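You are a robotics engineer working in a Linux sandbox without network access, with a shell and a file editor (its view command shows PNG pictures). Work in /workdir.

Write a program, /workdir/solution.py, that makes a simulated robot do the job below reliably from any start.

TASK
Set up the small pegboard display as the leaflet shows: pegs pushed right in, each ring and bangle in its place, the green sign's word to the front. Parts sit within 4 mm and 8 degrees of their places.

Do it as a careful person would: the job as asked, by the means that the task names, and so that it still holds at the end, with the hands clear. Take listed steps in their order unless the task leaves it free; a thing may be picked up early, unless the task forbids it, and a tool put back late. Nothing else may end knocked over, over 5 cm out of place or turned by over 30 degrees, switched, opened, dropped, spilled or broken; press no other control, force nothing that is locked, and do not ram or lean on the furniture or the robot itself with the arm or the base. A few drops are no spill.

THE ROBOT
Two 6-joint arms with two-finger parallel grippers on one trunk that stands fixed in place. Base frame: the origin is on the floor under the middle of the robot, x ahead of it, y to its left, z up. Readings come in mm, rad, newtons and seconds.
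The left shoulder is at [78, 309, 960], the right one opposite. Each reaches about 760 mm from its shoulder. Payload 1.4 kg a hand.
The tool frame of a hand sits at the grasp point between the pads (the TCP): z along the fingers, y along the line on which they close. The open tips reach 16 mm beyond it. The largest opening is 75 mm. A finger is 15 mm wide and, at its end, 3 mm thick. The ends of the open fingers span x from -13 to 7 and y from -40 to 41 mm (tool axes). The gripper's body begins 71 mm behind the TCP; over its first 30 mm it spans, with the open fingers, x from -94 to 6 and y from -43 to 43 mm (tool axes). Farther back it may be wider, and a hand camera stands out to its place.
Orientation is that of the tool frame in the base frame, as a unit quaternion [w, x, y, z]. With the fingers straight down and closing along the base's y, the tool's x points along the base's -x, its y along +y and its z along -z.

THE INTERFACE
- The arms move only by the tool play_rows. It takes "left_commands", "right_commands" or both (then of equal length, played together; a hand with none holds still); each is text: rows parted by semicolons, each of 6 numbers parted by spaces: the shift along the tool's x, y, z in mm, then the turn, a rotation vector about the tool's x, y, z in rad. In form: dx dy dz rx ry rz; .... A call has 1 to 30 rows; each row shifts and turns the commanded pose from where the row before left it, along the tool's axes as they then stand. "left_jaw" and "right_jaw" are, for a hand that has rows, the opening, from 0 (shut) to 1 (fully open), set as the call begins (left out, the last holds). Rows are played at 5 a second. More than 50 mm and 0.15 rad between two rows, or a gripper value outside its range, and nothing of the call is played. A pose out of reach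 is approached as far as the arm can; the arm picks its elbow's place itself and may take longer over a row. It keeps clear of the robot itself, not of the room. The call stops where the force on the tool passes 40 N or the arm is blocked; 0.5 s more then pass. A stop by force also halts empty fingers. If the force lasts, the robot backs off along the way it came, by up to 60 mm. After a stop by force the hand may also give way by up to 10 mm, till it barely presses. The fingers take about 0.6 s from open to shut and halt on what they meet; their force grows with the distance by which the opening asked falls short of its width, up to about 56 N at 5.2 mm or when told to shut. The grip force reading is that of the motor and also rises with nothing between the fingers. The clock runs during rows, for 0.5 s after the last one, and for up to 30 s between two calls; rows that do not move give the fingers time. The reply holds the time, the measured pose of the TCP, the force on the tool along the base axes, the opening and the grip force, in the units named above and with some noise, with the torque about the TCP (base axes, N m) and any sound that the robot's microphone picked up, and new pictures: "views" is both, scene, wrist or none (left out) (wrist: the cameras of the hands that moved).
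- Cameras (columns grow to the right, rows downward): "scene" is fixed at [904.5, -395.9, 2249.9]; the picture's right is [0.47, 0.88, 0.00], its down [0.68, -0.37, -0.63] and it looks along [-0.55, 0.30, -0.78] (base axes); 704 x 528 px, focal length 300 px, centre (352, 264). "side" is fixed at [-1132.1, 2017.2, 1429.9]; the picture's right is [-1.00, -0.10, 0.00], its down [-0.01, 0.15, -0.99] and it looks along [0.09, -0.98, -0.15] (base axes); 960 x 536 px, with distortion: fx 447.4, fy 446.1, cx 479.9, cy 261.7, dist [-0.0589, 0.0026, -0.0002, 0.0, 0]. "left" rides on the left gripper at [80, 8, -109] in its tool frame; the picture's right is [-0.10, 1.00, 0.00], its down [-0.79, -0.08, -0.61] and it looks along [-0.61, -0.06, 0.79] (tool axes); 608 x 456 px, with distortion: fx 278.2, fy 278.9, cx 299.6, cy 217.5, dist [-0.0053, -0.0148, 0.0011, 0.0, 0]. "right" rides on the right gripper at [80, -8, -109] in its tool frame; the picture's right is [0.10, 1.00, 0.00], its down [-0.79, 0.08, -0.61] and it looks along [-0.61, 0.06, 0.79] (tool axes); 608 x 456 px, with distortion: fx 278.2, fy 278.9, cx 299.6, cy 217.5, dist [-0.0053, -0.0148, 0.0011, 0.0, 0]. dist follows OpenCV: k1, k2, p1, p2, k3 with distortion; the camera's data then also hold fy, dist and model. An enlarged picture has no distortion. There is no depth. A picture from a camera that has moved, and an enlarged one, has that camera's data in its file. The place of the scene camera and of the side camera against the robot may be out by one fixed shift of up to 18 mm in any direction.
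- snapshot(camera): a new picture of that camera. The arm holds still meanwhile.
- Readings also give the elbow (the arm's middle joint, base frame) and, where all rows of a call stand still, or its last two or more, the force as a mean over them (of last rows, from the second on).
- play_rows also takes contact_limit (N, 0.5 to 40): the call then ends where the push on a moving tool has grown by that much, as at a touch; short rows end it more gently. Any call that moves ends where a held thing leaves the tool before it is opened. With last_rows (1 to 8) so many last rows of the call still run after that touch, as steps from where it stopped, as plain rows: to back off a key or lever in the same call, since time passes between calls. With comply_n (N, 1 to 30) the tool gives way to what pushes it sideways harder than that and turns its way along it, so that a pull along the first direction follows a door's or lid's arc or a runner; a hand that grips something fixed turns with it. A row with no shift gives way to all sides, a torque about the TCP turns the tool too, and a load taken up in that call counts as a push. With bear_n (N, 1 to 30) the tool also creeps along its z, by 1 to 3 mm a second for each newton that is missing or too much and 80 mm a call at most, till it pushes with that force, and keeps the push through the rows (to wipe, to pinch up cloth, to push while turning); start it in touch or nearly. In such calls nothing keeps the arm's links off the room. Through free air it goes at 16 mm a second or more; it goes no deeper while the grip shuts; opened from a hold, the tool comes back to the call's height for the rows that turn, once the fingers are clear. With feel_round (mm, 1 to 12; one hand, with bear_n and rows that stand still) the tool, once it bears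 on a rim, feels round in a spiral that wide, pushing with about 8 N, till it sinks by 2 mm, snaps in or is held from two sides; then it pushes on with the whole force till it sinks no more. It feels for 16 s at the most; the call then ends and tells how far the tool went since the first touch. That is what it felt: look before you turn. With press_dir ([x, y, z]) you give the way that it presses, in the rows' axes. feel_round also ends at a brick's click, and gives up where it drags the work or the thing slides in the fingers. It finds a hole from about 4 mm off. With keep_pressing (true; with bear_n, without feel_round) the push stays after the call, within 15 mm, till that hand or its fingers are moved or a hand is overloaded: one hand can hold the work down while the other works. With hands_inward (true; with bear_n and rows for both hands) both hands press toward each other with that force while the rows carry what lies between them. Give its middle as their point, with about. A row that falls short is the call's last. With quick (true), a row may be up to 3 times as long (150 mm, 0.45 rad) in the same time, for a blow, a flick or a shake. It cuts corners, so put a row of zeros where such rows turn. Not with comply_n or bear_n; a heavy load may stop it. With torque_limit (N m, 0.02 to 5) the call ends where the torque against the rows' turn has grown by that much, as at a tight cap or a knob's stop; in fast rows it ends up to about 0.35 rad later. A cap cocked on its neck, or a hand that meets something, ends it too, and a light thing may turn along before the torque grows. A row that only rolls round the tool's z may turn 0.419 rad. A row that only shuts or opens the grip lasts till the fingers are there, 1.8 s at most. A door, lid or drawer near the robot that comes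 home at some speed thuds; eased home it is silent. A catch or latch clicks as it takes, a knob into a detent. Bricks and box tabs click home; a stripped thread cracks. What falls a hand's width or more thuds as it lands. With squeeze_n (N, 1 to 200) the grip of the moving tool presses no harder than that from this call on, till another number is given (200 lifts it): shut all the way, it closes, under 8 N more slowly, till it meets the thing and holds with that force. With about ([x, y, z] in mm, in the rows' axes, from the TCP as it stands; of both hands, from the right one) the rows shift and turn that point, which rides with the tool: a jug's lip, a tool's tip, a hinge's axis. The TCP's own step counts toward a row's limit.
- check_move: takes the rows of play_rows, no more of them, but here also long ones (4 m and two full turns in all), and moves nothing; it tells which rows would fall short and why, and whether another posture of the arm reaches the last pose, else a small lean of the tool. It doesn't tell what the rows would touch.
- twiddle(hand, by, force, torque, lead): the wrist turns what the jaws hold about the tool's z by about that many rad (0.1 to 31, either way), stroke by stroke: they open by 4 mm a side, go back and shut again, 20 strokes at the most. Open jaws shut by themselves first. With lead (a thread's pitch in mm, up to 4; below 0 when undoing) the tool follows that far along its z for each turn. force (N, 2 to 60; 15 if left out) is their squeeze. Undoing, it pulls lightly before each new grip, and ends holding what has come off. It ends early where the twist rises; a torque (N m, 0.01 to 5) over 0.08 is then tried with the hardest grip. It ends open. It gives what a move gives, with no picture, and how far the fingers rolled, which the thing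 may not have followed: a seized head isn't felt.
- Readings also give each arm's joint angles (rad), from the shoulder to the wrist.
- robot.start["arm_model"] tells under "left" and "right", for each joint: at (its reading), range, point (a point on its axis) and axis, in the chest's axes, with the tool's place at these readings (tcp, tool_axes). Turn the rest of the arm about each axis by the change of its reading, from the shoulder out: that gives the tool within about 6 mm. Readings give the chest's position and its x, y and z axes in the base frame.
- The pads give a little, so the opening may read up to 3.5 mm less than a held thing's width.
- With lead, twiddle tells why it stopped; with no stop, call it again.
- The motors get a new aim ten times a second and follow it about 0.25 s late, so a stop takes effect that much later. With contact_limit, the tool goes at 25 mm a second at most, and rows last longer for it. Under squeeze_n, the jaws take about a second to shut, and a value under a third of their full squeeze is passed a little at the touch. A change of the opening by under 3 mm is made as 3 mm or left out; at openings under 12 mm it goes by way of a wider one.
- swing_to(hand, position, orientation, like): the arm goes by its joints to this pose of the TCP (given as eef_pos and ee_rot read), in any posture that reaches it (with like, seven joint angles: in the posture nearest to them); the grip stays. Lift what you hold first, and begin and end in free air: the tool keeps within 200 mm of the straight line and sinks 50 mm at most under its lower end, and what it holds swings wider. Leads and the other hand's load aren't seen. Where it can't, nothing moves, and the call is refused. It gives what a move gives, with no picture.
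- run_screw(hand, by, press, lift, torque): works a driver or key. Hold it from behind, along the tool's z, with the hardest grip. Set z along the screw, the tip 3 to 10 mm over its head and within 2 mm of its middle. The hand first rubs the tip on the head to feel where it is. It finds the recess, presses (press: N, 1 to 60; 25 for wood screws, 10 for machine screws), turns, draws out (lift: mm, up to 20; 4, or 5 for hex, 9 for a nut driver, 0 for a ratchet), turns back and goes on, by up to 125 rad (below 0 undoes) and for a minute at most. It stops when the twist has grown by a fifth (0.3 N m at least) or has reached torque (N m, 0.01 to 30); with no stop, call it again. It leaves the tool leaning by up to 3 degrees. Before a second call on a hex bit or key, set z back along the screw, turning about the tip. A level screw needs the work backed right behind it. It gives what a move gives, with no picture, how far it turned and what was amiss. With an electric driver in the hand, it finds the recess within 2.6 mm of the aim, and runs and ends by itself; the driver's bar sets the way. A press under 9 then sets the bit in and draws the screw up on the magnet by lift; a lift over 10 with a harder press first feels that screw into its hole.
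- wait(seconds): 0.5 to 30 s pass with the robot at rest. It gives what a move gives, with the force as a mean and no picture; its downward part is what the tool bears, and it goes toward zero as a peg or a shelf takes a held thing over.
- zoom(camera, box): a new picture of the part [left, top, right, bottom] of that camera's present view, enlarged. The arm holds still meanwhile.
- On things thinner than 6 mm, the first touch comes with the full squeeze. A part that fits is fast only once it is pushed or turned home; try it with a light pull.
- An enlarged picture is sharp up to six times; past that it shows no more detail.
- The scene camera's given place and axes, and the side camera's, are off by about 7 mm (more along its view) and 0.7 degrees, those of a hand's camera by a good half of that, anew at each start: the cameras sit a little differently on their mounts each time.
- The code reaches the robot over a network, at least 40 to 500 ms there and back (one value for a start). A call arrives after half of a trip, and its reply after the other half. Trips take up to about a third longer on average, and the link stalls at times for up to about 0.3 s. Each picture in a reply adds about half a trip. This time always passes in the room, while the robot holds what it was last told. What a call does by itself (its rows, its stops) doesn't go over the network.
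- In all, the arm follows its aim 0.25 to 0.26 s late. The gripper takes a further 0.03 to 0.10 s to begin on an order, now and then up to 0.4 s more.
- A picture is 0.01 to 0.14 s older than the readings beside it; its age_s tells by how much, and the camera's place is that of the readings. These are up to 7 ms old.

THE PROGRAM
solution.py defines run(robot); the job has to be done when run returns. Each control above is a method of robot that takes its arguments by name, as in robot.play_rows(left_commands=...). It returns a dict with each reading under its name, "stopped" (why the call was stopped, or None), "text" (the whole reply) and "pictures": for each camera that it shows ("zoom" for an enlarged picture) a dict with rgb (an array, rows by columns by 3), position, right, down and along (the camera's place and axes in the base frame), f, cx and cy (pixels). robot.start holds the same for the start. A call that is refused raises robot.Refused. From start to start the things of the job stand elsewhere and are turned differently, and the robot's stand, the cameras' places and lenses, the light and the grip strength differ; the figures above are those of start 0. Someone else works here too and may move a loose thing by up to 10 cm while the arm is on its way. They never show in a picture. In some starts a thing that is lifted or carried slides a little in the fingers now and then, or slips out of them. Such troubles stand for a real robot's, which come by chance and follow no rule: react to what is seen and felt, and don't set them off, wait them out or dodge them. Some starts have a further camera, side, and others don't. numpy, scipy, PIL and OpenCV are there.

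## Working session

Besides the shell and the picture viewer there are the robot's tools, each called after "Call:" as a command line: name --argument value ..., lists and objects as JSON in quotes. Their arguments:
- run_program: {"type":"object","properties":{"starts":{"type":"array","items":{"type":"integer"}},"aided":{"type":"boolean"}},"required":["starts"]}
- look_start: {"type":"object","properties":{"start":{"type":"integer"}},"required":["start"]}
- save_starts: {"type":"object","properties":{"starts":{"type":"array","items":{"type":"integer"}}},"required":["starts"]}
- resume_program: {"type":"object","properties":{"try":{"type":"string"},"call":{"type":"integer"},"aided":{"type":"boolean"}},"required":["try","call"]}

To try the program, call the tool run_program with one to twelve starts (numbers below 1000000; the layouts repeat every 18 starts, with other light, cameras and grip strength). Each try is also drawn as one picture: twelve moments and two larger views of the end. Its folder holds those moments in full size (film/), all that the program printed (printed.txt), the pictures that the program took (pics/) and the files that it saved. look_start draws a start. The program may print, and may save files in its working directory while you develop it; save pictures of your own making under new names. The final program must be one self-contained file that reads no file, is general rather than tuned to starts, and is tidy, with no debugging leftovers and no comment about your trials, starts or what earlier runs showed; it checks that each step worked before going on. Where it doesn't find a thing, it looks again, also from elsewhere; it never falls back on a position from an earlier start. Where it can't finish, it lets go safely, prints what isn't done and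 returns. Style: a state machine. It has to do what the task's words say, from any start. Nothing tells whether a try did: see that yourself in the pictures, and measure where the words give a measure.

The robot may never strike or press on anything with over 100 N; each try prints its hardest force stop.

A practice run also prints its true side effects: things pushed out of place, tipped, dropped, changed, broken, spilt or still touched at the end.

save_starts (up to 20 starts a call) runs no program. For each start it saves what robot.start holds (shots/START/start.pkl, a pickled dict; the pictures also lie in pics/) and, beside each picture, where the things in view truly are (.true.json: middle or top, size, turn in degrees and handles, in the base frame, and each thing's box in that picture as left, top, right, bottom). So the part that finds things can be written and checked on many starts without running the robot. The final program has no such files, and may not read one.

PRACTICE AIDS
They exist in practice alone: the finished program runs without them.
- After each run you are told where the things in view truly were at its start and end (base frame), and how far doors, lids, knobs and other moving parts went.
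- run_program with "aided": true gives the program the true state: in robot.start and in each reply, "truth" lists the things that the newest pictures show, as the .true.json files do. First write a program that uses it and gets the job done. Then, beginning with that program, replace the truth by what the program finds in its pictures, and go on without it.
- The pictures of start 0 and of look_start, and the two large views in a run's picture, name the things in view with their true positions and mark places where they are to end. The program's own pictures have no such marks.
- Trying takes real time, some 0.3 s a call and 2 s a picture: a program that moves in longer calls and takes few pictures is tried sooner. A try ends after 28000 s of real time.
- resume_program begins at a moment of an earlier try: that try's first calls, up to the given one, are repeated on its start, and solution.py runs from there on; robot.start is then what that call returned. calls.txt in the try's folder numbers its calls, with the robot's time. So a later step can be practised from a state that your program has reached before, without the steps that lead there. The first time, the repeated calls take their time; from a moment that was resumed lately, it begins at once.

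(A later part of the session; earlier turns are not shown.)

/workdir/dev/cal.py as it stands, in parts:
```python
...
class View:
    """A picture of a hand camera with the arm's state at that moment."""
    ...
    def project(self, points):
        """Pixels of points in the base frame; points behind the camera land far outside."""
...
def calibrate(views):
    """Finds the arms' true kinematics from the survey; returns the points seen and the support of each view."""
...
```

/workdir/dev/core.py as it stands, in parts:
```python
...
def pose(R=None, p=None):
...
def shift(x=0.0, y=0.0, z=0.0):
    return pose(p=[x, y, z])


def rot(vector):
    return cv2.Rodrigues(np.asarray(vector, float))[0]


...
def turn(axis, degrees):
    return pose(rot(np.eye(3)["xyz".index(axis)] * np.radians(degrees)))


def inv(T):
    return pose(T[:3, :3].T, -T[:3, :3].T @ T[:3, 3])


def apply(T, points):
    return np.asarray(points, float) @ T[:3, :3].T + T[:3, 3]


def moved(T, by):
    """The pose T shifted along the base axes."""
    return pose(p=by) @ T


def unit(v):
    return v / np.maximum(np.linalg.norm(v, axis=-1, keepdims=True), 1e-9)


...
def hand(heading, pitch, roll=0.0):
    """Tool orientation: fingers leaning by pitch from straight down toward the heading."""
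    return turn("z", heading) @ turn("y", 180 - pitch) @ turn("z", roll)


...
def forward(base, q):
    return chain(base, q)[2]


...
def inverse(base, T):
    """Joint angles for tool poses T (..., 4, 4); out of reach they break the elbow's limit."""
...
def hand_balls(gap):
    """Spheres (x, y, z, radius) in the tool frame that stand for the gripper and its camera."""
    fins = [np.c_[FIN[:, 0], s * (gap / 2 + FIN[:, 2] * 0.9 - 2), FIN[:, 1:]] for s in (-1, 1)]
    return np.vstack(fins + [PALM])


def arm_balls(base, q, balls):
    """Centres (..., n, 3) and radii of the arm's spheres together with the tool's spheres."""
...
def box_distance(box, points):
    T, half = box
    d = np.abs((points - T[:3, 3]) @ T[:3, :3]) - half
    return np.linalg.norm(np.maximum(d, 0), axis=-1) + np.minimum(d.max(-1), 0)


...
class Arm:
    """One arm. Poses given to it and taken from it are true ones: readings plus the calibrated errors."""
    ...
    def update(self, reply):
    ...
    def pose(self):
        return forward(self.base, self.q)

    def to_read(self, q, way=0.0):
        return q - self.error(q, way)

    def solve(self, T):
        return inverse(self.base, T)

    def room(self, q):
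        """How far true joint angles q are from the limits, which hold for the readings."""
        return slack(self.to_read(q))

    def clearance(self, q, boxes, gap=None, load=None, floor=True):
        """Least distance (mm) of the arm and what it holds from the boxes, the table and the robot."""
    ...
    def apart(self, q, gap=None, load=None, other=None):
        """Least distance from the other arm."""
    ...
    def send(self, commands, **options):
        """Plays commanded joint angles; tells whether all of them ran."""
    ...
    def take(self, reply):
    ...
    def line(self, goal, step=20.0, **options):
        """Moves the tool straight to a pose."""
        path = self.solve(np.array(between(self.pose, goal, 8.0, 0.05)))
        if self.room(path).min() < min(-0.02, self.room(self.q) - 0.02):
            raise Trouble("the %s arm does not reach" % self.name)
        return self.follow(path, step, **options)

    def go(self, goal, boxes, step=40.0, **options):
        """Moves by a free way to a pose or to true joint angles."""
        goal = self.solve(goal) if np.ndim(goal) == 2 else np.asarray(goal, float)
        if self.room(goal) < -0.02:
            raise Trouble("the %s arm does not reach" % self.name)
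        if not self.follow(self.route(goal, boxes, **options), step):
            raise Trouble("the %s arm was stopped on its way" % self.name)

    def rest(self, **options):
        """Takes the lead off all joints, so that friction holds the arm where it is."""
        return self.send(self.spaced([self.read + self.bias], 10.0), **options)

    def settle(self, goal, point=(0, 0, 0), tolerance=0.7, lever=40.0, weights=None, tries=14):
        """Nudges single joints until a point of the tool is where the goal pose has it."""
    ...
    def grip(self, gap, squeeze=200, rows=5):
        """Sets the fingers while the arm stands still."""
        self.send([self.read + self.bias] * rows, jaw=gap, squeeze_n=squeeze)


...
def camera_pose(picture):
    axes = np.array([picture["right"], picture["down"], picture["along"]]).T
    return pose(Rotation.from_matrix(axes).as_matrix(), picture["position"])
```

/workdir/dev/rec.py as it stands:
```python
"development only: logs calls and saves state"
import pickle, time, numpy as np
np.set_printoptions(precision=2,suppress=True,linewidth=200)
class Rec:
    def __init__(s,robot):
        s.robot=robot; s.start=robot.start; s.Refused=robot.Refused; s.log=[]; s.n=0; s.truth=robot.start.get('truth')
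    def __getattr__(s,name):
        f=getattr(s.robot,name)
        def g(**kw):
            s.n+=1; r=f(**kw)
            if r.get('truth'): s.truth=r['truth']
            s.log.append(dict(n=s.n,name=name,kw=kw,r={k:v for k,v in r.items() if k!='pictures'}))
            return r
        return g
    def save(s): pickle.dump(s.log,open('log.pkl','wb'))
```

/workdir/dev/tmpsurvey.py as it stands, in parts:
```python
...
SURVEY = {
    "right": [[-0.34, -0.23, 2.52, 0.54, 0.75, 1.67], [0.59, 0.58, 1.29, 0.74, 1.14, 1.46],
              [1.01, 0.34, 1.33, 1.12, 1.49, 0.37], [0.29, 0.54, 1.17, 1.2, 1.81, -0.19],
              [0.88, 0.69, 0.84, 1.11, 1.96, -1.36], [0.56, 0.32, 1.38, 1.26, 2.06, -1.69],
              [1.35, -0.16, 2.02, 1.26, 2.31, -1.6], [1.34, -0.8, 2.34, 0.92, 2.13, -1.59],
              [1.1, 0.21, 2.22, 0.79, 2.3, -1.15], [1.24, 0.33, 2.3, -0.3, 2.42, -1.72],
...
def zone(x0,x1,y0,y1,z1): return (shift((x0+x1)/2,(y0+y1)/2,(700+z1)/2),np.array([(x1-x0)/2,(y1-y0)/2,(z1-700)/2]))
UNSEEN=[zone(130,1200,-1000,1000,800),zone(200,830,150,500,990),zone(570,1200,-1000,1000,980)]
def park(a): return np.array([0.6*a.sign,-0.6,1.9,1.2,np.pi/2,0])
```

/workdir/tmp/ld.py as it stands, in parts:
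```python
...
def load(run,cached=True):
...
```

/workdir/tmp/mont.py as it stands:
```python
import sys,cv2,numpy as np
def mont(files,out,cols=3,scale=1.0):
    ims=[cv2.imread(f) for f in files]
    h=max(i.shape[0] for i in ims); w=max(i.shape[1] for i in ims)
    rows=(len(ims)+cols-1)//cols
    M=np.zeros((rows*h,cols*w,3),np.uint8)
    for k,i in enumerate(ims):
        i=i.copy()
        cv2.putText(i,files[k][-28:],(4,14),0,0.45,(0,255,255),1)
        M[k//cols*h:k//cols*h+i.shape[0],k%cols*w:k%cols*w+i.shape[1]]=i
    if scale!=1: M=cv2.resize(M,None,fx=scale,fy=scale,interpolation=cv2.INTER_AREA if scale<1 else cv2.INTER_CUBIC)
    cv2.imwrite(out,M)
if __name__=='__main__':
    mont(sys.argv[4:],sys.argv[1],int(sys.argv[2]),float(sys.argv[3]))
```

```bash
cd /workdir; cat > dev/tmplook.py <<'E'
from cal import *
from tmpsurvey import *
import pickle
def setup(robot):
    A={n:Arm(robot,n) for n in('left','right')}; A['left'].other=A['right']; A['right'].other=A['left']
    V=[];S=[]
    a=A['left']; a.line(moved(a.pose,[0,0,max(1,1025-a.pose[2,3])]))
    a.go(park(a),UNSEEN)
    for n in('right','left'):
        a=A[n]
        for q in SURVEY[n]:
            a.go(q,UNSEEN); a.rest(); a.take(robot.wait(seconds=0.5)); p=robot.snapshot(camera=n)['pictures'][n]
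            V.append(View(a,p)); S.append(dict(arm=n,read=a.read,way=a.way,gap=a.gap,pic=p))
        a.go(park(a),UNSEEN)
    pickle.dump(dict(V=S,start=robot.start),open('survey.pkl','wb'))
    P,N=calibrate(V)
    c={n:(a.offset,a.play,a.flex,a.mount) for n,a in A.items()}; c.update(w=[v.wobble for v in V],P=P,N=N)
    pickle.dump(c,open('cal.pkl','wb'))
    return A,V
def viewpoint(a,P,az,el,dist,boxes):
    rng=np.random.default_rng(0); best=None; Ts=[];cost=[]
    for k in range(1500):
        d=rng.normal(0,1,3)*[10,8,40]*rng.uniform(0,2.5); u,v=rng.uniform(-.6,.6),rng.uniform(-.6,-.3)
        ray=turn('z',az+d[0])[:3,:3]@turn('y',el+d[1])[:3,:3]@[1,0,0]
        R=Rotation.align_vectors([ray],[unit(np.array([u,v,1]))])[0].as_matrix(); R=rot(ray*rng.uniform(-np.pi,np.pi))@R
        Ts.append(pose(R,P-ray*max(150,dist+d[2]))@inv(a.mount)); cost.append(np.sum((d/[10,6,60])**2)+u*u)
    Q=a.solve(np.array(Ts)); ok=np.where(a.room(Q)>0.03)[0]; ok=ok[(a.clearance(Q[ok],boxes)>20)&(a.apart(Q[ok])>40)] if len(ok) else ok
    if len(ok)==0: return None
    return Q[ok[np.argmin(np.array(cost)[ok])]]
Z=[]
def zoom(a,P,half,tag=''):
    a.rest(); a.take(a.robot.wait(seconds=0.5))
    v=View(a,a.robot.start['pictures'][a.name]); u=v.project(P); s=min(227,max(38,half*278/apply(inv(v.pose),P)[2]))
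    c=np.clip(u,[s*4/3,s],[608-s*4/3,456-s])
    p=a.robot.zoom(camera=a.name,box=[int(x) for x in np.r_[c-[s*4/3,s],c+[s*4/3,s]].clip(0)])['pictures']['zoom']
    Z.append(dict(arm=a.name,read=a.read,way=a.way,gap=a.gap,pic=p,tag=tag)); pickle.dump(Z,open('zooms.pkl','wb'))
    cv2.imwrite('z%02d_%s.png'%(len(Z)-1,tag),p['rgb'][...,::-1])
    return View(a,p)
def tpose(t): return moved(turn('z',t['yaw']),t['centre'])
E
cat > solution.py <<'E'
import sys; sys.path.insert(0,'/workdir/dev')
from rec import *
from tmplook import *
def run(robot):
  robot=Rec(robot); T=robot.start['truth']
  def tr(n,k=0): return [t for t in T if t['name']==n][k]
  try:
    A,V=setup(robot)
    B=[zone(130,1200,-1000,1000,795),(tpose(tr('small pegboard')),np.array([140,25,125.])),zone(tr('display foot')['centre'][0]+150,1200,-1000,1000,1100)]
    c=lambda n,k=0: np.array(tr(n,k)['centre'])
    foot=c('display foot'); sign=(foot+c('small pegboard'))/2*[1,1,0]+[0,50,760]
    jobs=[('right','foot',foot,0,85,260,170),('right','footend',foot+[0,-110,0],60,50,220,70),('right','foot2',foot+[0,110,0],80,55,260,70),
      ('right','peg',c('display peg',4),0,85,180,50),('right','pegside',c('display peg',5),75,30,200,50),('right','pegend',c('display peg',4),-10,25,180,40),
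      ('right','cone',c('ring cone'),10,22,220,32),('right','cone2',c('ring cone'),30,60,200,32),('right','ring',c('wide band ring',1),20,85,170,20),('right','ring2',c('wide band ring',1),30,30,180,20),
      ('right','bangle',c('resin bangle',2),20,88,180,45),('right','bangle2',c('resin bangle',2),20,25,200,45),
      ('right','board',c('small pegboard'),80,10,330,140),('right','leaflet',foot+[230,-230,60],0,35,300,100),('right','shelfside',c('ring shelf'),85,25,250,60),
      ('left','shelf',c('ring shelf'),0,88,200,80),('left','shelfside',c('ring shelf'),-80,25,220,60),('left','signend',sign+[-70,0,0],-10,20,220,45),('left','sign',sign,0,85,260,90),('left','signside',sign,60,45,260,90),
      ('left','rack',c('small pegboard')*[1,1,0]+[-60,0,765],0,20,280,70)]
    last='right'
    for h,tag,P,az,el,d,half in jobs:
        a=A[h]
        if h!=last: A[last].go(park(A[last]),B); last=h
        q=viewpoint(a,P,az,el,d,B)
        if q is None: print('no view',tag); continue
        a.go(q,B); zoom(a,P,half,tag)
    a=A['right']; a.go(np.array([0.5,-0.2,2.2,0.5,1.57,0]),B)
    for h in A:
        a=A[h]
        for g in (75,20): a.grip(g); zoom(a,apply(a.pose,[0,0,5]),45,'fingers')
  finally:
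    robot.save()
E
```

```text
(no output)
```

Call:
run_program --starts '[21]' --aided true

```text
start 21: the program crashed; ended at 256 s after 148 calls; force stops 0; side effects: none; picture: runs/012_start21/film.png
truly, at the start (base frame, mm): display foot middle [584.0, 124.0, 757.0], turned -89.0 degrees; small pegboard middle [555.0, 430.0, 865.0], turned -2.0 degrees; display peg middle [433.0, 198.0, 759.0], turned -104.0 degrees; display peg middle [424.0, 160.0, 759.0], turned -104.0 degrees; display peg middle [416.0, 125.0, 759.0], turned -104.0 degrees; display peg middle [407.0, 90.0, 759.0], turned -104.0 degrees; display peg middle [398.0, 55.0, 759.0], turned -104.0 degrees; display peg middle [390.0, 21.0, 759.0], turned -104.0 degrees; ring shelf middle [393.0, 280.0, 748.0], turned -2.0 degrees; ring cone middle [690.0, 24.0, 764.0], turned -39.0 degrees; wide band ring middle [607.0, -119.0, 744.0], turned -94.0 degrees; ring cone middle [650.0, -69.0, 764.0], turned 97.0 degrees; wide band ring middle [562.0, -120.0, 744.0], turned -121.0 degrees; resin bangle middle [480.0, -200.0, 748.0], turned -92.0 degrees; resin bangle middle [370.0, -80.0, 748.0], turned -91.0 degrees; resin bangle middle [363.0, -186.0, 748.0], turned -91.0 degrees
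truly, at the end (base frame, mm): display foot middle [584.0, 124.0, 757.0], turned -89.0 degrees; small pegboard middle [555.0, 430.0, 865.0], turned -2.0 degrees; display peg middle [433.0, 198.0, 759.0], turned -104.0 degrees; display peg middle [424.0, 160.0, 759.0], turned -104.0 degrees; display peg middle [416.0, 125.0, 759.0], turned -104.0 degrees; display peg middle [407.0, 90.0, 759.0], turned -104.0 degrees; display peg middle [398.0, 55.0, 759.0], turned -104.0 degrees; display peg middle [390.0, 21.0, 759.0], turned -104.0 degrees; ring shelf middle [393.0, 280.0, 748.0], turned -2.0 degrees; ring cone middle [690.0, 24.0, 764.0], turned -39.0 degrees; wide band ring middle [607.0, -119.0, 744.0], turned -94.0 degrees; ring cone middle [650.0, -69.0, 764.0], turned 97.0 degrees; wide band ring middle [562.0, -120.0, 744.0], turned -121.0 degrees; resin bangle middle [480.0, -200.0, 748.0], turned -92.0 degrees; resin bangle middle [370.0, -80.0, 748.0], turned -91.0 degrees; resin bangle middle [363.0, -186.0, 748.0], turned -91.0 degrees
Traceback (most recent call last):
  File "solution.py", line 25, in run
    a.go(q,B); zoom(a,P,half,tag)
    ~~~~^^^^^
  File "/workdir/dev/core.py", line 414, in go
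    raise Trouble("the %s arm was stopped on its way" % self.name)
core.Trouble: the right arm was stopped on its way
```

```bash
cd /workdir; python tmp/mont.py tmp/m.png 5 0.66 runs/012_start21/z*.png
```

```text
(no output)
```

View /workdir/tmp/m.png

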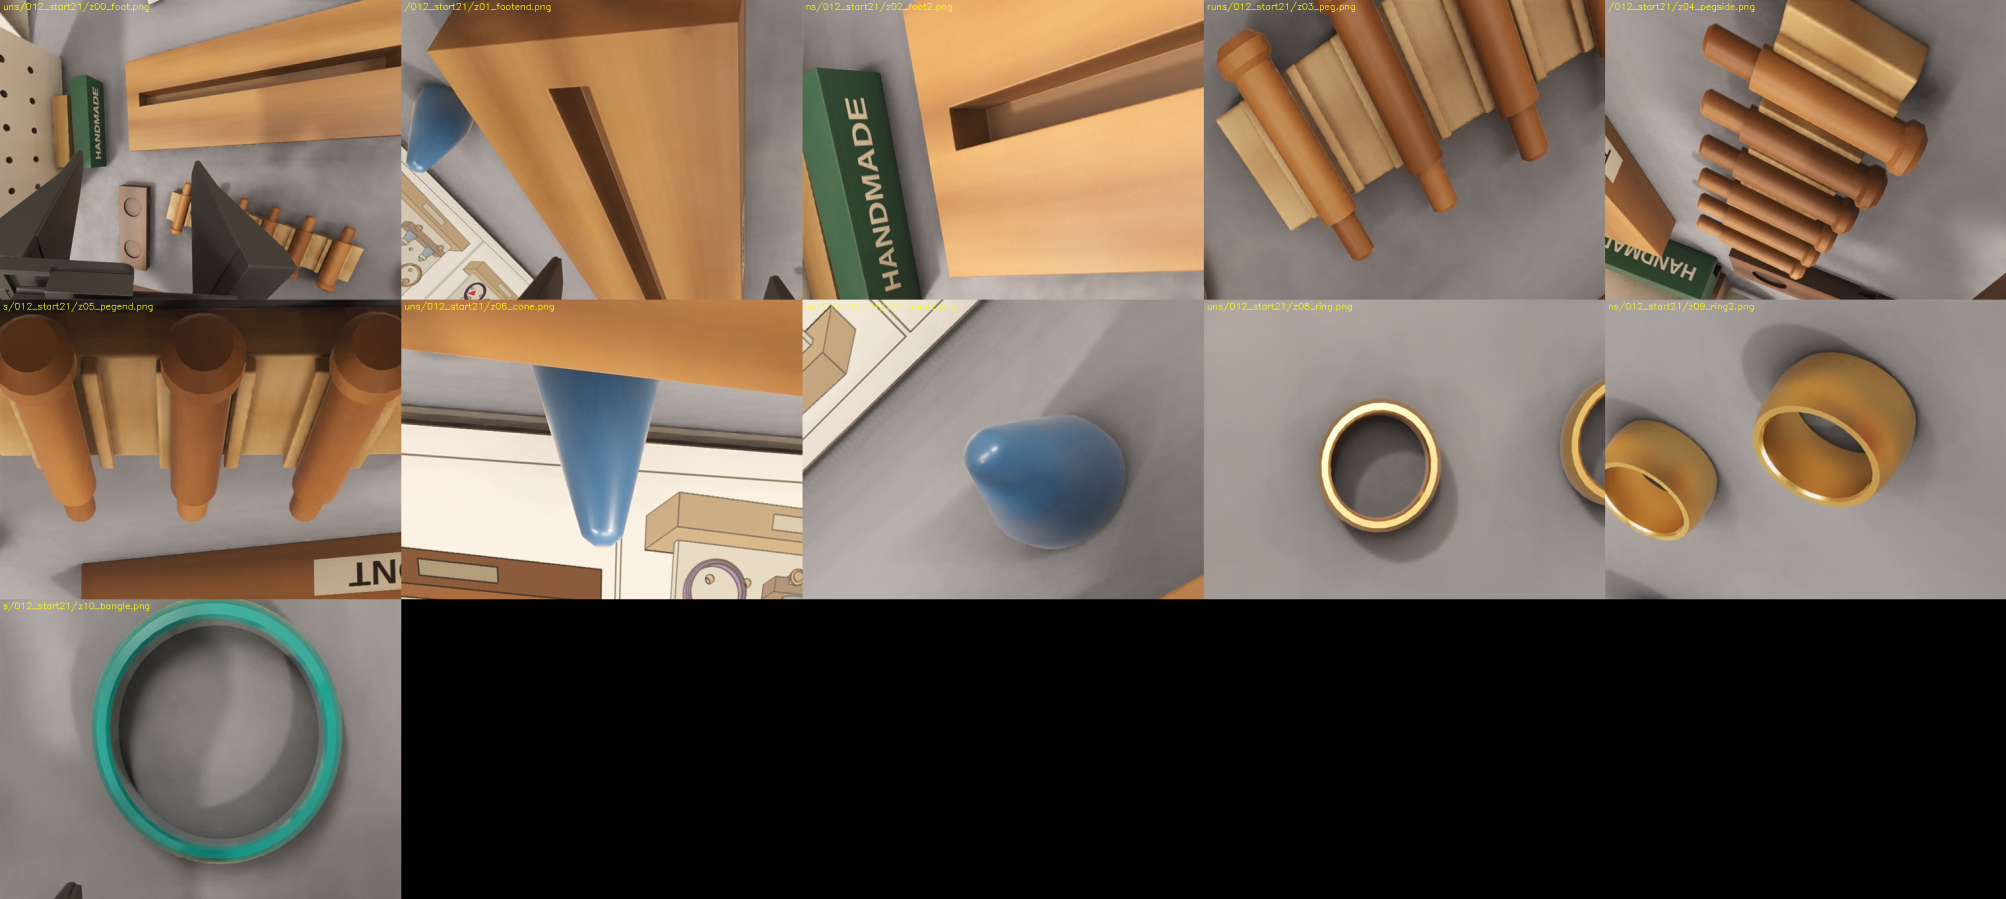

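```bash
cd /workdir/tmp; python - <<'E'
from ld import *
L=pickle.load(open('../runs/012_start21/log.pkl','rb'))
print([l for l in L[-1]['r']['text'].split('\n') if not l.startswith('left')])
A,V,D,P,N=load('../runs/012_start21')
np.set_printoptions(precision=3)
for n,a in A.items():
    X=[inv(forward(a.base,v['read']))@camera_pose(v['pic']) for v in D['V'] if v['arm']==n]
    x=np.array([np.r_[t[:3,3],np.degrees(log(t[:3,:3]))] for t in X]); print(n,x.mean(0),x.std(0))
    print(' ',n,np.degrees(a.offset),'play',a.play*1000,'flex',a.flex*1000,'mount',a.mount[:3,3],'\n    wob',np.std([v.wobble for v in V if v.arm is a],0)*1000)
for l in L[5:17]:
    if 'right_eef_pos' in l['r']: print(l['name'],l['r']['right_eef_pos'],l['r']['right_joint angles'])
print(L[6]['r'].keys())
E
```

```text
['clock: 256.2', 'right_eef_pos: [297.4, -161.2, 848.9]', 'right_ee_rot: [0.382, -0.227, 0.874, 0.198]', 'right_force: [3.7, 2.6, -0.1]', 'right_wrist_torque: [-0.06, 0.07, -0.07]', 'right_finger_gap: 75.0', 'right_gripper_force: 0.1', 'right_joint angles: [0.36, -0.29, 0.0, 2.882, -0.305, 1.285, -0.016]', 'right_elbow: [8.0, -319.9, 1212.9]', "right hand out of reach, approached as far as the arm can: row 14 (row 14: the arm would meet the robot's body; short by 3.0 mm and 0.017 rad)", "right joints allow a turn about the tool's z of: [0.0, -1.571]", 'chest position: [0.1, -0.1, 960.1]', 'chest axes: [[1.0, 0.0, 0.0], [0.0, 1.0, 0.0], [0.0, 0.0, 1.0]]']
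left [  80.122    7.87  -109.169  -28.423  -31.365   91.731] [0.263 0.236 0.121 0.043 0.038 0.039]
  left [ 0.391  0.268 -0.232  0.266  1.822  2.171] play [-1.663  0.119 -0.098 -0.172 -0.911 -0.5  ] flex [0.    0.578 0.808 1.876 3.159 0.068] mount [  80.39     7.923 -104.901] 
    wob [0.591 0.592 0.645 0.77  0.591 0.794]
right [  80.436   -7.984 -110.322  -30.571  -27.721   81.059] [0.348 0.356 0.16  0.032 0.044 0.027]
  right [ 0.207  0.316 -0.518  1.109  0.843 -0.382] play [-2.206  0.296 -0.064  0.457 -0.502  0.428] flex [ 0.     0.74   0.272  2.41   1.273 -0.296] mount [  78.261   -7.362 -109.932] 
    wob [0.775 0.322 0.25  0.498 0.782 0.839]
play_rows [428.3, 77.9, 981.6] [0.588, 0.585, 0.0, 1.295, 0.74, 1.133, 1.463]
play_rows [428.9, 77.7, 982.2] [0.586, 0.585, 0.0, 1.295, 0.738, 1.133, 1.463]
wait [428.9, 77.7, 982.3] [0.586, 0.585, 0.0, 1.295, 0.738, 1.133, 1.463]
play_rows [249.6, 56.8, 1005.3] [1.011, 0.344, 0.0, 1.33, 1.114, 1.489, 0.37]
play_rows [249.7, 57.1, 1004.8] [1.009, 0.346, 0.0, 1.328, 1.114, 1.489, 0.37]
wait [249.9, 56.9, 1005.0] [1.009, 0.346, 0.0, 1.328, 1.114, 1.489, 0.37]
play_rows [473.2, -224.0, 973.9] [0.295, 0.539, 0.0, 1.173, 1.201, 1.808, -0.188]
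play_rows [473.6, -223.2, 974.7] [0.295, 0.543, 0.0, 1.166, 1.204, 1.808, -0.187]
wait [473.6, -223.2, 974.7] [0.295, 0.543, 0.0, 1.166, 1.204, 1.808, -0.187]
dict_keys(['stopped', 'text', 'clock', 'left_eef_pos', 'left_ee_rot', 'left_force', 'left_wrist_torque', 'left_finger_gap', 'left_gripper_force', 'left_joint angles', 'left_elbow', 'right_eef_pos', 'right_ee_rot', 'right_force', 'right_wrist_torque', 'right_finger_gap', 'right_gripper_force', 'right_joint angles', 'right_elbow', "right joints allow a turn about the tool's z of", 'chest position', 'chest axes', 'truth'])
```

```bash
cd /workdir; cat > solution.py <<'E'
import sys,re; sys.path.insert(0,'/workdir/dev')
from rec import *
from tmplook import *
def run(robot):
  robot=Rec(robot); T=robot.start['truth']; O={}
  def tr(n,k=0): return [t for t in T if t['name']==n][k]
  def probe(a,q):
      keep=a.command; Q=np.linspace(inverse(a.base,a.command),q,31)[1:]; txt=a.rows(Q); a.command=keep
      try: r=robot.check_move(**{a.name+'_commands':txt})
      except robot.Refused as e: return Q,'refused '+str(e)
      return Q,r['text']
  try:
    A,V=setup(robot); rng=np.random.default_rng(0)
    B=[zone(130,1200,-1000,1000,795),(tpose(tr('small pegboard')),np.array([140,25,125.])),zone(tr('display foot')['centre'][0]+150,1200,-1000,1000,1100)]
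    c=lambda n,k=0: np.array(tr(n,k)['centre'])
    foot=c('display foot'); sign=(foot+c('small pegboard'))/2*[1,1,0]+[0,50,760]
    a=A['right']; a.go(np.array([0.6,0.0,2.2,0.3,1.57,0]),B)
    O['self']=[probe(a,np.array([rng.uniform(-.3,1.6),rng.uniform(-1,.8),rng.uniform(2.4,3.04),rng.uniform(-1.5,1.5),rng.uniform(.3,2.8),rng.uniform(-2,2)])) for k in range(120)]
    jobs=[('right','bangle2',c('resin bangle',2),-20,30,180,45),
      ('right','board',c('small pegboard'),80,10,330,140),('right','leaflet',foot+[230,-230,60],0,35,300,100),('right','shelfside',c('ring shelf'),85,25,250,60),
      ('left','shelf',c('ring shelf'),0,88,200,80),('left','shelfside',c('ring shelf'),-80,25,220,60),('left','signend',sign+[-70,0,0],-10,20,220,45),('left','sign',sign,0,85,260,90),('left','signside',sign,60,45,260,90),
      ('left','rack',c('small pegboard')*[1,1,0]+[-60,0,765],0,20,280,70)]
    last='right'
    for h,tag,P,az,el,d,half in jobs:
        a=A[h]
        if h!=last: A[last].go(park(A[last]),B); last=h
        q=viewpoint(a,P,az,el,d,B)
        if q is None: print('no view',tag); continue
        try: a.go(q,B); zoom(a,P,half,tag)
        except Trouble as e: print(tag,e)
    a=A['left']; a.go(moved(hand(-45,30),[350,30,900]),B); a.grip(50)
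    for g in (75,20): a.grip(g); zoom(a,apply(a.pose,[0,0,5]),45,'fingers')
    a=A['right']; a.go(moved(hand(45,50),[330,-170,900]),B)
    for g in (75,20): a.grip(g); zoom(a,apply(a.pose,[0,0,5]),45,'fingers')
    O['arms']=[]; O['lq']=A['left'].read
    while len(O['arms'])<60:
        q=a.solve(moved(hand(rng.uniform(10,90),rng.uniform(20,95),rng.uniform(-100,100)),A['left'].pose[:3,3]+rng.normal(0,25,3)+[0,10,15]))
        if a.room(q)>0.05: O['arms'].append(probe(a,a.to_read(q)))
    A['left'].go(park(A['left']),B)
    O['touch']=[]
    for h,P,hd,pt in(('right',[470,-20],20,0),('right',[490,-10],30,40),('left',[495,60],-30,0),('left',[490,20],-30,40)):
        a=A[h]; a.grip(0)
        if h=='left': A['right'].go(park(A['right']),B)
        G=moved(hand(hd,pt),P+[830]); a.go(G,B); a.line(moved(G,[0,0,-60])); a.settle(moved(G,[0,0,-60]),tolerance=2)
        ok=a.line(moved(G,[0,0,-90]),step=3,contact_limit=5); txt=a.reply['text']
        tip=apply(a.pose,[[6,0,16],[-7,0,16]])[:,2].min(); print(h,pt,ok,a.reply['stopped'],'tip',round(tip,1),a.force)
        rows=[]; q0=a.read
        for dz in(0,0,4,8,12,16,20,0):
            a.send([inverse(a.base,moved(forward(a.base,q0),[0,0,-dz]))]*3); rows.append((dz,a.read,inverse(a.base,a.command),a.force,a.reply[h+'_wrist_torque'],apply(a.pose,[[6,0,16],[-7,0,16]])[:,2].min()))
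        O['touch'].append((h,txt,rows)); a.line(G)
  finally:
    robot.save(); pickle.dump(O,open('O.pkl','wb'))
E
```

```text
(no output)
```

Call:
run_program --starts '[21]' --aided true

```text
start 21: the program crashed; ended at 306 s after 343 calls; force stops 0; side effects: none; picture: runs/013_start21/film.png
truly, at the start (base frame, mm): display foot middle [584.0, 124.0, 757.0], turned -89.0 degrees; small pegboard middle [555.0, 430.0, 865.0], turned -2.0 degrees; display peg middle [433.0, 198.0, 759.0], turned -104.0 degrees; display peg middle [424.0, 160.0, 759.0], turned -104.0 degrees; display peg middle [416.0, 125.0, 759.0], turned -104.0 degrees; display peg middle [407.0, 90.0, 759.0], turned -104.0 degrees; display peg middle [398.0, 55.0, 759.0], turned -104.0 degrees; display peg middle [390.0, 21.0, 759.0], turned -104.0 degrees; ring shelf middle [393.0, 280.0, 748.0], turned -2.0 degrees; ring cone middle [690.0, 24.0, 764.0], turned -39.0 degrees; wide band ring middle [607.0, -119.0, 744.0], turned -94.0 degrees; ring cone middle [650.0, -69.0, 764.0], turned 97.0 degrees; wide band ring middle [562.0, -120.0, 744.0], turned -121.0 degrees; resin bangle middle [480.0, -200.0, 748.0], turned -92.0 degrees; resin bangle middle [370.0, -80.0, 748.0], turned -91.0 degrees; resin bangle middle [363.0, -186.0, 748.0], turned -91.0 degrees
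truly, at the end (base frame, mm): display foot middle [584.0, 124.0, 757.0], turned -89.0 degrees; small pegboard middle [555.0, 430.0, 865.0], turned -2.0 degrees; display peg middle [433.0, 198.0, 759.0], turned -104.0 degrees; display peg middle [424.0, 160.0, 759.0], turned -104.0 degrees; display peg middle [416.0, 125.0, 759.0], turned -104.0 degrees; display peg middle [407.0, 90.0, 759.0], turned -104.0 degrees; display peg middle [398.0, 55.0, 759.0], turned -104.0 degrees; display peg middle [390.0, 21.0, 759.0], turned -104.0 degrees; ring shelf middle [393.0, 280.0, 748.0], turned -2.0 degrees; ring cone middle [690.0, 24.0, 764.0], turned -39.0 degrees; wide band ring middle [607.0, -119.0, 744.0], turned -94.0 degrees; ring cone middle [650.0, -69.0, 764.0], turned 97.0 degrees; wide band ring middle [562.0, -120.0, 744.0], turned -121.0 degrees; resin bangle middle [480.0, -200.0, 748.0], turned -92.0 degrees; resin bangle middle [370.0, -80.0, 748.0], turned -91.0 degrees; resin bangle middle [363.0, -186.0, 748.0], turned -91.0 degrees
Traceback (most recent call last):
  File "solution.py", line 44, in run
    G=moved(hand(hd,pt),P+[830]); a.go(G,B); a.line(moved(G,[0,0,-60])); a.settle(moved(G,[0,0,-60]),tolerance=2)
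                                  ~~~~^^^^^
  File "/workdir/dev/core.py", line 412, in go
    raise Trouble("the %s arm does not reach" % self.name)
core.Trouble: the right arm does not reach
```

```bash
cd /workdir; python tmp/mont.py tmp/m.png 5 0.66 runs/013_start21/z*.png
```

```text
(no output)
```

View /workdir/tmp/m.png

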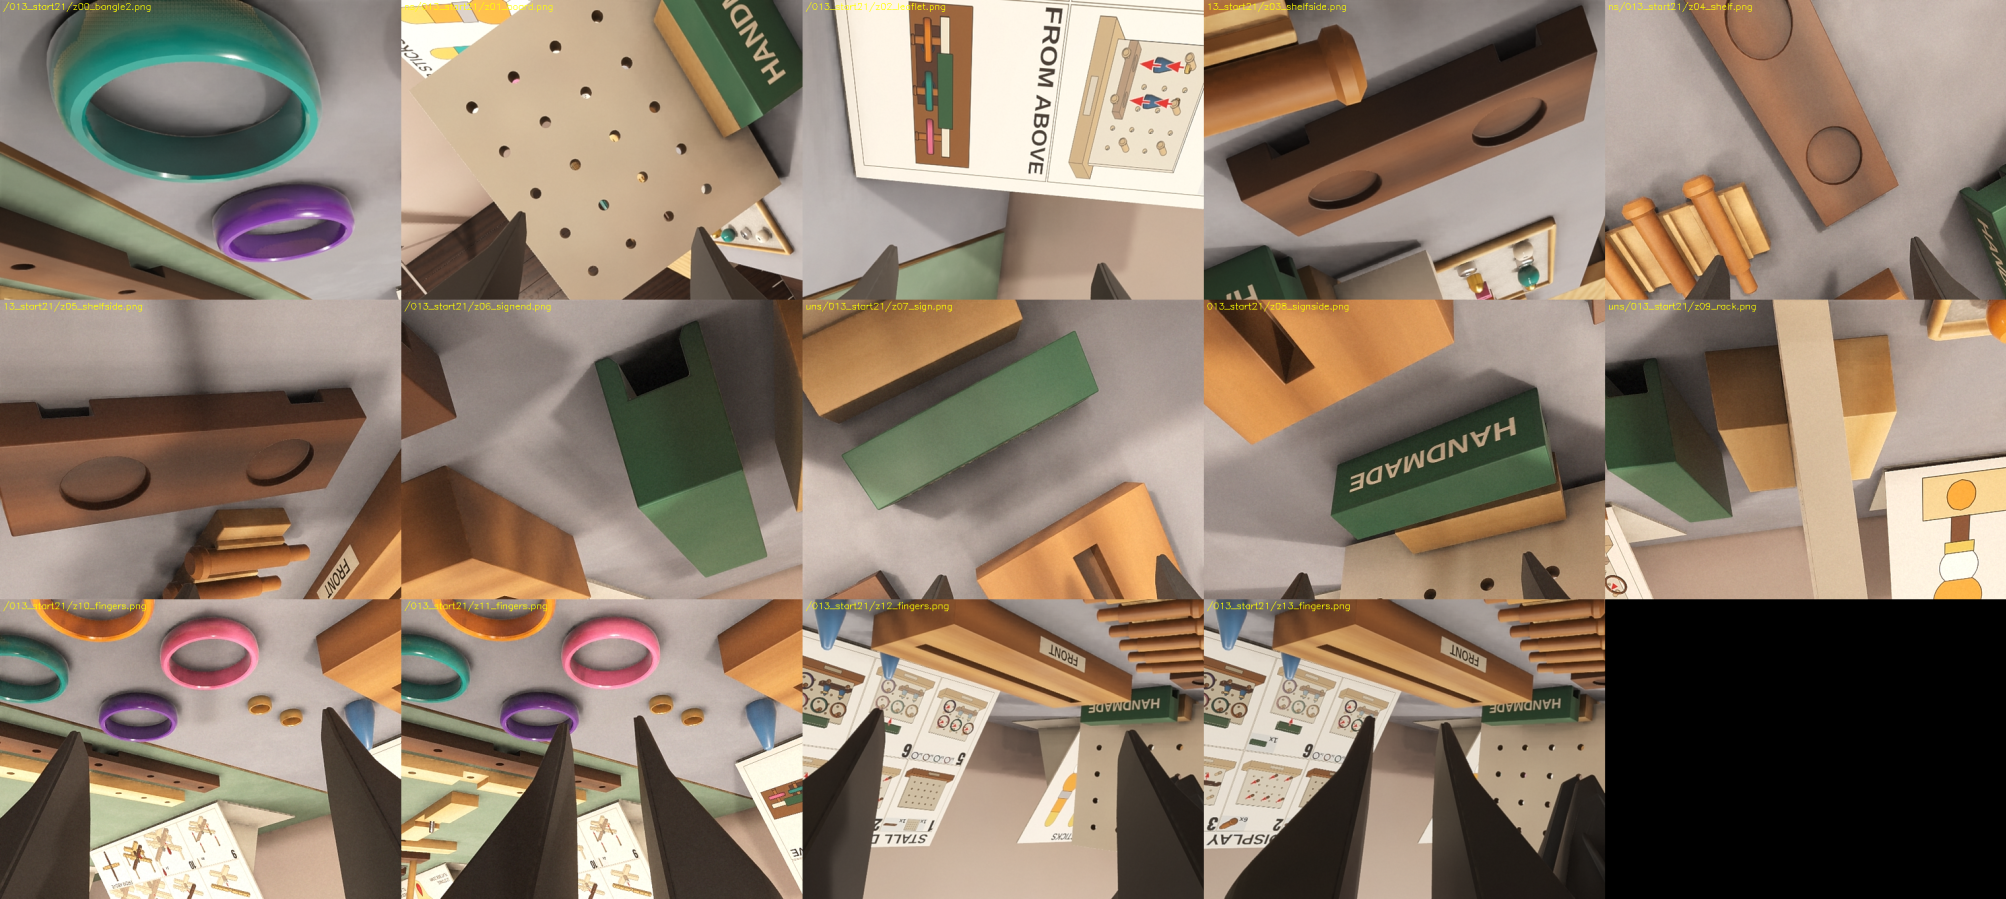

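```bash
cd /workdir/tmp; python - <<'E'
from ld import *
import re
O=pickle.load(open('../runs/013_start21/O.pkl','rb'))
A,V,D,P,N=load('../runs/013_start21'); a=A['right']; l=A['left']
print(O['self'][0][1][:400]); print(O['arms'][0][1][:500])
def first(t):
    m=re.search(r'row (\d+): ([^;]*)',t); return (int(m.group(1)),m.group(2)) if m else (None,None)
from collections import Counter
print(Counter(first(t)[1] for Q,t in O['self']),Counter(first(t)[1] for Q,t in O['arms']))
out=[];okm=[]
def feats(q):
    c,r=arm_balls(a.base,q,hand_balls(75)); c=c[...,7:,:];r=r[7:]
    d=c-a.base; rho=np.hypot(d[...,0],d[...,1])
    col=(np.hypot(rho,np.maximum(d[...,2]-0,0)+np.maximum(-60-d[...,2],0))-r).min(-1)
    return np.stack([col,(box_distance(TRUNK[0],c)-r).min(-1),(box_distance(TRUNK[1],c)-r).min(-1)],-1)
for Q,t in O['self']:
    k,w=first(t)
    if k: out.append(np.r_[Q[k-1],feats(Q[k-1])])
    okm+=list(feats(Q[:(k or 31)-1]))
out=np.array(out); print(len(out)); print(out[np.argsort(-out[:,6])][:12]); print(np.percentile(out[:,6],[0,25,50,75,100]),np.percentile(okm,[0,1,5],axis=0))
l.read=O['lq']; l.gap=20; a.gap=20; l.offset*=0; l.flex*=0
r=[];ok=[]
for Q,t in O['arms']:
    k,w=first(t)
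    if k and 'other' in w: r.append(a.apart(Q[k-1]))
    ok.append(a.apart(Q[:max(1,(k or 31)-1)]).min())
print(np.sort(r).round(),np.sort(ok).round())
E
```

```text
every row is in reach
right hand would fall short: row 25, 26, 27, 28, 29, 30 (row 25: the arm would meet the other arm; short by 9.0 mm and 0.017 rad; no clear posture reaches the last pose from here; it does with the tool turned by [0.0, -0.192, -0.175] rad about the base axes)
Counter({"the arm would meet the robot's body": 64, None: 56}) Counter({'the arm would meet the other arm': 32, None: 27, "the arm would meet the robot's body": 1})
64
[[  0.98   0.4    2.43   0.18   1.46   1.04 211.73 -45.28  24.72]
 [  0.57   0.41   2.5   -0.01   1.72   1.13 200.53  62.31 136.28]
 [  0.86   0.27   2.35   0.44   1.95   0.97 196.29   5.36  75.36]
 [  1.19   0.25   2.51  -0.03   2.11  -0.99 193.36  32.93  85.18]
 [  1.17   0.01   2.55  -0.21   2.27   0.46 187.55  11.94  81.48]
 [  0.68   0.38   2.58   0.02   1.11  -1.01 182.11  73.29 146.75]
 [  1.08   0.03   2.34   0.49   1.65   0.79 180.62  -4.27  16.56]
 [  0.61   0.31   2.49  -0.07   1.32   0.59 169.8   36.9  113.35]
 [  1.32  -0.51   2.62  -1.09   0.88   1.23 163.43 136.8  -48.26]
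 [  0.95   0.13   2.66  -0.92   1.06   0.23 162.76  49.08 119.75]
 [  0.91   0.21   2.4    0.11   1.9    0.32 161.87  33.66 112.91]
 [  0.51   0.47   2.68  -0.52   1.68   0.48 157.58  63.23 162.  ]]
[ 21.25  88.56 109.94 145.61 211.73] [[ 30.77 -42.39 -46.91]
 [ 70.12 -15.75   1.33]
 [ 94.77  18.27  59.34]]
[-35. -25. -24. -22. -21. -21. -20. -20. -19. -18. -18. -18. -18. -18. -18. -18. -18. -17. -17. -17. -17. -16. -16. -15. -15. -14. -14. -14. -13. -13.  -6.  -1.] [-26. -24. -23. -22. -22. -21. -21. -21. -21. -21. -20. -20. -20. -20. -20. -19. -18. -18. -18. -17. -17. -17. -15. -15. -15. -15. -15. -15. -15. -14. -14. -14. -14. -13. -12. -12. -12. -12. -11.
 -11. -11. -11. -11. -11. -10. -10. -10.  -9.  -9.  -9.  -8.  -6.  -6.  -4.  -2.   1.   2.   2.   5.  23.]
```

```bash
cd /workdir/tmp; python - <<'E'
from ld import *
import re
O=pickle.load(open('../runs/013_start21/O.pkl','rb'))
A,V,D,P,N=load('../runs/013_start21'); a=A['right']
def first(t):
    m=re.search(r'row (\d+): ([^;]*)',t); return (int(m.group(1)),m.group(2)) if m else (None,None)
img=np.full((700,1500,3),255,np.uint8)
OK=[];BAD=[]
for Q,t in O['self']:
    k,w=first(t)
    OK+=list(Q[:(k or 31)-1])
    if k: BAD.append(Q[k-1])
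OK=np.array(OK);BAD=np.array(BAD)
c,r=arm_balls(a.base,OK,hand_balls(75)); c=c[:,7:].reshape(-1,3); r=np.tile(r[7:],len(OK))
for p,s in zip(c,r):
    cv2.circle(img,(int(p[0]+100),int(1250-p[2])),int(s),(200,255,200),-1)
    if p[2]<930: cv2.circle(img,(int(p[0]+900),int(100-p[1])),int(s),(200,255,200),-1)
c,r=arm_balls(a.base,BAD,hand_balls(75))
for cc in c:
    i=np.argmin(cc[7:,0]-r[7:])+7; p=cc[i]
    cv2.circle(img,(int(p[0]+100),int(1250-p[2])),int(r[i]),(0,0,255),1); cv2.circle(img,(int(p[0]+900),int(100-p[1])),int(r[i]),(0,0,255),1)
for x in range(0,500,100): cv2.line(img,(x+100,0),(x+100,700),(0,0,0)); cv2.line(img,(x+900,0),(x+900,700),(0,0,0))
for z in (740,800,900,960): cv2.line(img,(0,1250-z),(700,1250-z),(255,0,0))
for y in(0,-300): cv2.line(img,(800,100-y),(1500,100-y),(255,0,0))
cv2.imwrite('m.png',img)
E
```

```text
(no output)
```

View /workdir/tmp/m.png

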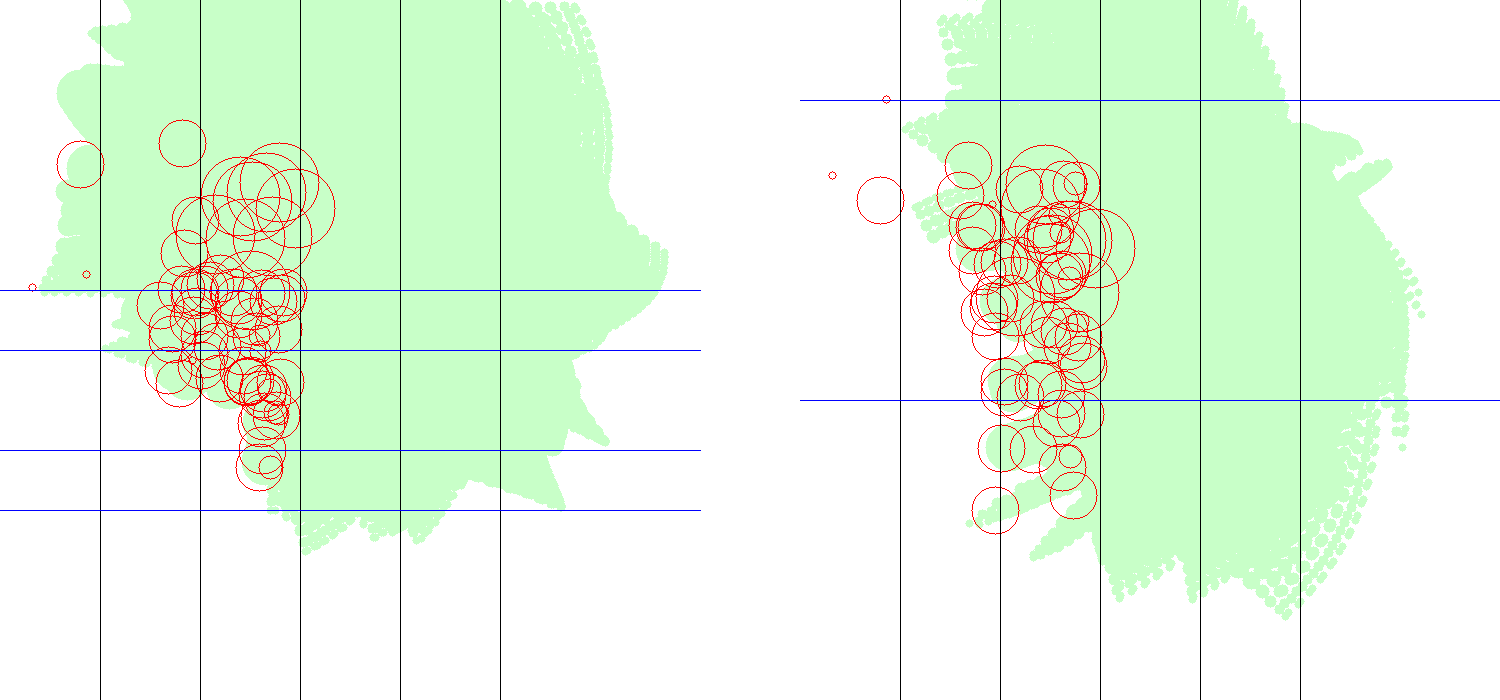

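```bash
cd /workdir/tmp; python - <<'E'
from ld import *
import re
O=pickle.load(open('../runs/013_start21/O.pkl','rb'))
A,V,D,P,N=load('../runs/013_start21'); a=A['right']
def first(t):
    m=re.search(r'row (\d+): ([^;]*)',t); return (int(m.group(1)),m.group(2)) if m else (None,None)
OK=[];BAD=[]
for Q,t in O['self']+O['arms']:
    k,w=first(t)
    OK+=list(Q[:(k or 31)-1])
    if k and 'body' in w: BAD.append(Q[k-1])
OK=np.array(OK);BAD=np.array(BAD)
def feats(q):
    c,r=arm_balls(a.base,q,hand_balls(75))
    slab=(box_distance((shift(0,0,440),np.array([140,420,440.])),c[:,7:])-r[7:]).min(1)
    own=(np.linalg.norm(c[:,8:,None]-c[:,None,:3],axis=-1)-r[8:,None]-r[:3]).min((1,2))
    col=(box_distance((shift(60,-300,900),np.array([45,45,60.])),c[:,7:])-r[7:]).min(1)
    mast=(box_distance((shift(-60,0,1200),np.array([40,60,330.])),c[:,7:])-r[7:]).min(1)
    return np.c_[slab,own,col,mast,q[:,2],q[:,3]]
F=feats(BAD);G=feats(OK)
rest=F[F[:,0]>5]; print(len(F),np.sort(F[:,0]).round()); print(np.c_[rest,BAD[F[:,0]>5][:,[1,4,5]]][np.argsort(rest[:,1])]); print(np.percentile(G,[0,1,3,99,100],axis=0))
E
```

```text
65 [-38. -37. -32. -26. -21. -20. -17. -16. -13. -11. -10.  -6.  -5.  -4.  -2.  -1.  -1.  -1.  -1.  -1.  -0.   0.   4.   5.   6.   6.   6.   7.   8.   9.  10.  10.  11.  12.  12.  13.  14.  15.  16.
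  16.  16.  17.  17.  17.  17.  18.  18.  19.  19.  20.  21.  21.  22.  23.  24.  24.  24.  25.  26.  26.  27.  29.  53.  67. 182.]
[[ 67.36 -16.03  -4.95 251.62   2.54   0.68  -0.42   2.03   0.03]
 [ 23.75  -5.16  -5.53 187.05   2.51   0.7   -0.11   1.72   0.23]
 [ 21.87  -1.45   9.18 229.77   2.47   0.7    0.15   1.49  -0.17]
 [  9.26   8.16 -24.31 240.21   2.67   0.48   0.03   2.23   0.17]
 [  6.62  11.22  32.61 149.09   2.45   0.75  -0.21   1.18   0.27]
 [ 16.86  15.6    4.34 240.48   2.58   0.8   -0.25   1.32  -0.59]
 [ 53.32  16.49  12.9  127.03   2.54   1.27  -0.82   1.06   1.1 ]
 [ 24.67  25.02  32.26 194.04   2.6    0.53  -0.06   1.93  -0.44]
 [ 21.27  26.21  24.32 161.54   2.44   0.67   0.17   1.94   0.37]
 [ 17.89  26.55  31.71 156.48   2.46   0.61  -0.07   1.55   0.31]
 [ 14.99  27.61  32.65 166.64   2.45   0.65   0.12   1.19   0.34]
 [ 13.29  37.14  27.95 250.1    2.51   0.55   0.3    1.53  -0.42]
 [ 26.39  43.52  54.3  203.45   2.44   0.62   0.14   1.84  -0.46]
 [ 26.44  44.85  34.39 194.48   2.39   0.51   0.14   1.63  -0.14]
 [ 24.31  45.66  52.11 196.9    2.44   0.59   0.09   1.77  -0.44]
 [ 13.97  49.64  50.82 176.9    2.35   0.67  -0.02   1.39  -0.42]
 [ 10.31  54.72  52.63 182.83   2.43   0.61   0.01   1.24  -0.51]
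 [ 20.64  56.19  51.59 194.15   2.32   0.61   0.3    1.41  -0.32]
 [ 16.84  58.08  71.31 163.2    2.6    0.53  -0.07   2.07  -0.74]
 [  8.32  61.72  41.09 143.59   2.95  -0.17  -0.19   2.31  -1.75]
 [ 12.13  63.1   90.31   2.34   2.52   0.18   0.     0.41   0.8 ]
 [ 17.44  63.19  66.03 133.67   2.46   0.38  -0.04   1.37   0.36]
 [ 20.42  63.43  55.42 137.46   2.41   1.03   0.04   1.89   0.95]
 [ 15.75  67.8   73.05 157.2    2.69   0.29  -0.12   2.01  -0.79]
 [ 24.17  71.28  59.17 275.42   2.61   0.64   0.03   1.68  -0.88]
 [  5.16  72.79  49.3  115.94   2.51   0.72  -0.15   0.69  -0.91]
 [  5.96  77.85  87.15  -2.78   2.85  -0.05  -0.81   0.69  -0.5 ]
 [  6.29  81.4   80.98 104.75   2.5    0.31  -0.16   1.82   0.43]
 [ 10.19  82.12  59.59 177.58   2.68   0.27  -0.24   1.23  -0.63]
 [ 16.38  85.23  51.38 220.18   2.75   0.21  -0.15   1.15  -0.68]
 [ 29.36  92.43  64.83 193.46   2.58   0.15   0.03   1.49  -0.48]
 [ 27.49  92.53  70.02 231.49   2.7    0.3    0.1    1.01  -1.07]
 [ 18.7   92.9  103.34  97.94   2.57   0.36  -0.03   1.23   0.87]
 [ 17.94  94.49  68.99 212.29   2.48   0.79   0.16   1.94  -0.99]
 [ 18.55  99.73  73.23 297.16   2.76  -0.05   0.55   2.55  -1.66]
 [ 16.22 101.96  81.98 148.59   2.35   0.71   0.41   1.41   0.84]
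 [  6.07 107.54 105.68  88.92   2.55   0.13  -0.08   1.58   0.58]
 [ 11.42 122.03 135.62  63.65   2.34   0.49   0.03   1.65   0.79]
 [ 17.43 133.11 131.18 126.98   2.51  -0.03   0.25   2.11  -0.99]
 [181.8  134.73 135.64  -8.26   2.62  -1.09  -0.51   0.88   1.23]
 [ 23.29 136.89 119.17 187.46   2.58   0.02   0.38   1.11  -1.01]
 [ 12.31 156.29 139.19 177.04   2.5   -0.01   0.41   1.72   1.13]]
[[-34.15  -7.56 -19.36 -16.52   1.48  -1.47]
 [ -6.64  29.98  25.83  55.42   1.9   -1.23]
 [  8.01  47.63  42.17 101.31   2.12  -1.02]
 [225.12 203.39 216.   320.95   2.85   0.92]
 [274.98 227.   316.97 379.39   3.03   1.41]]
```

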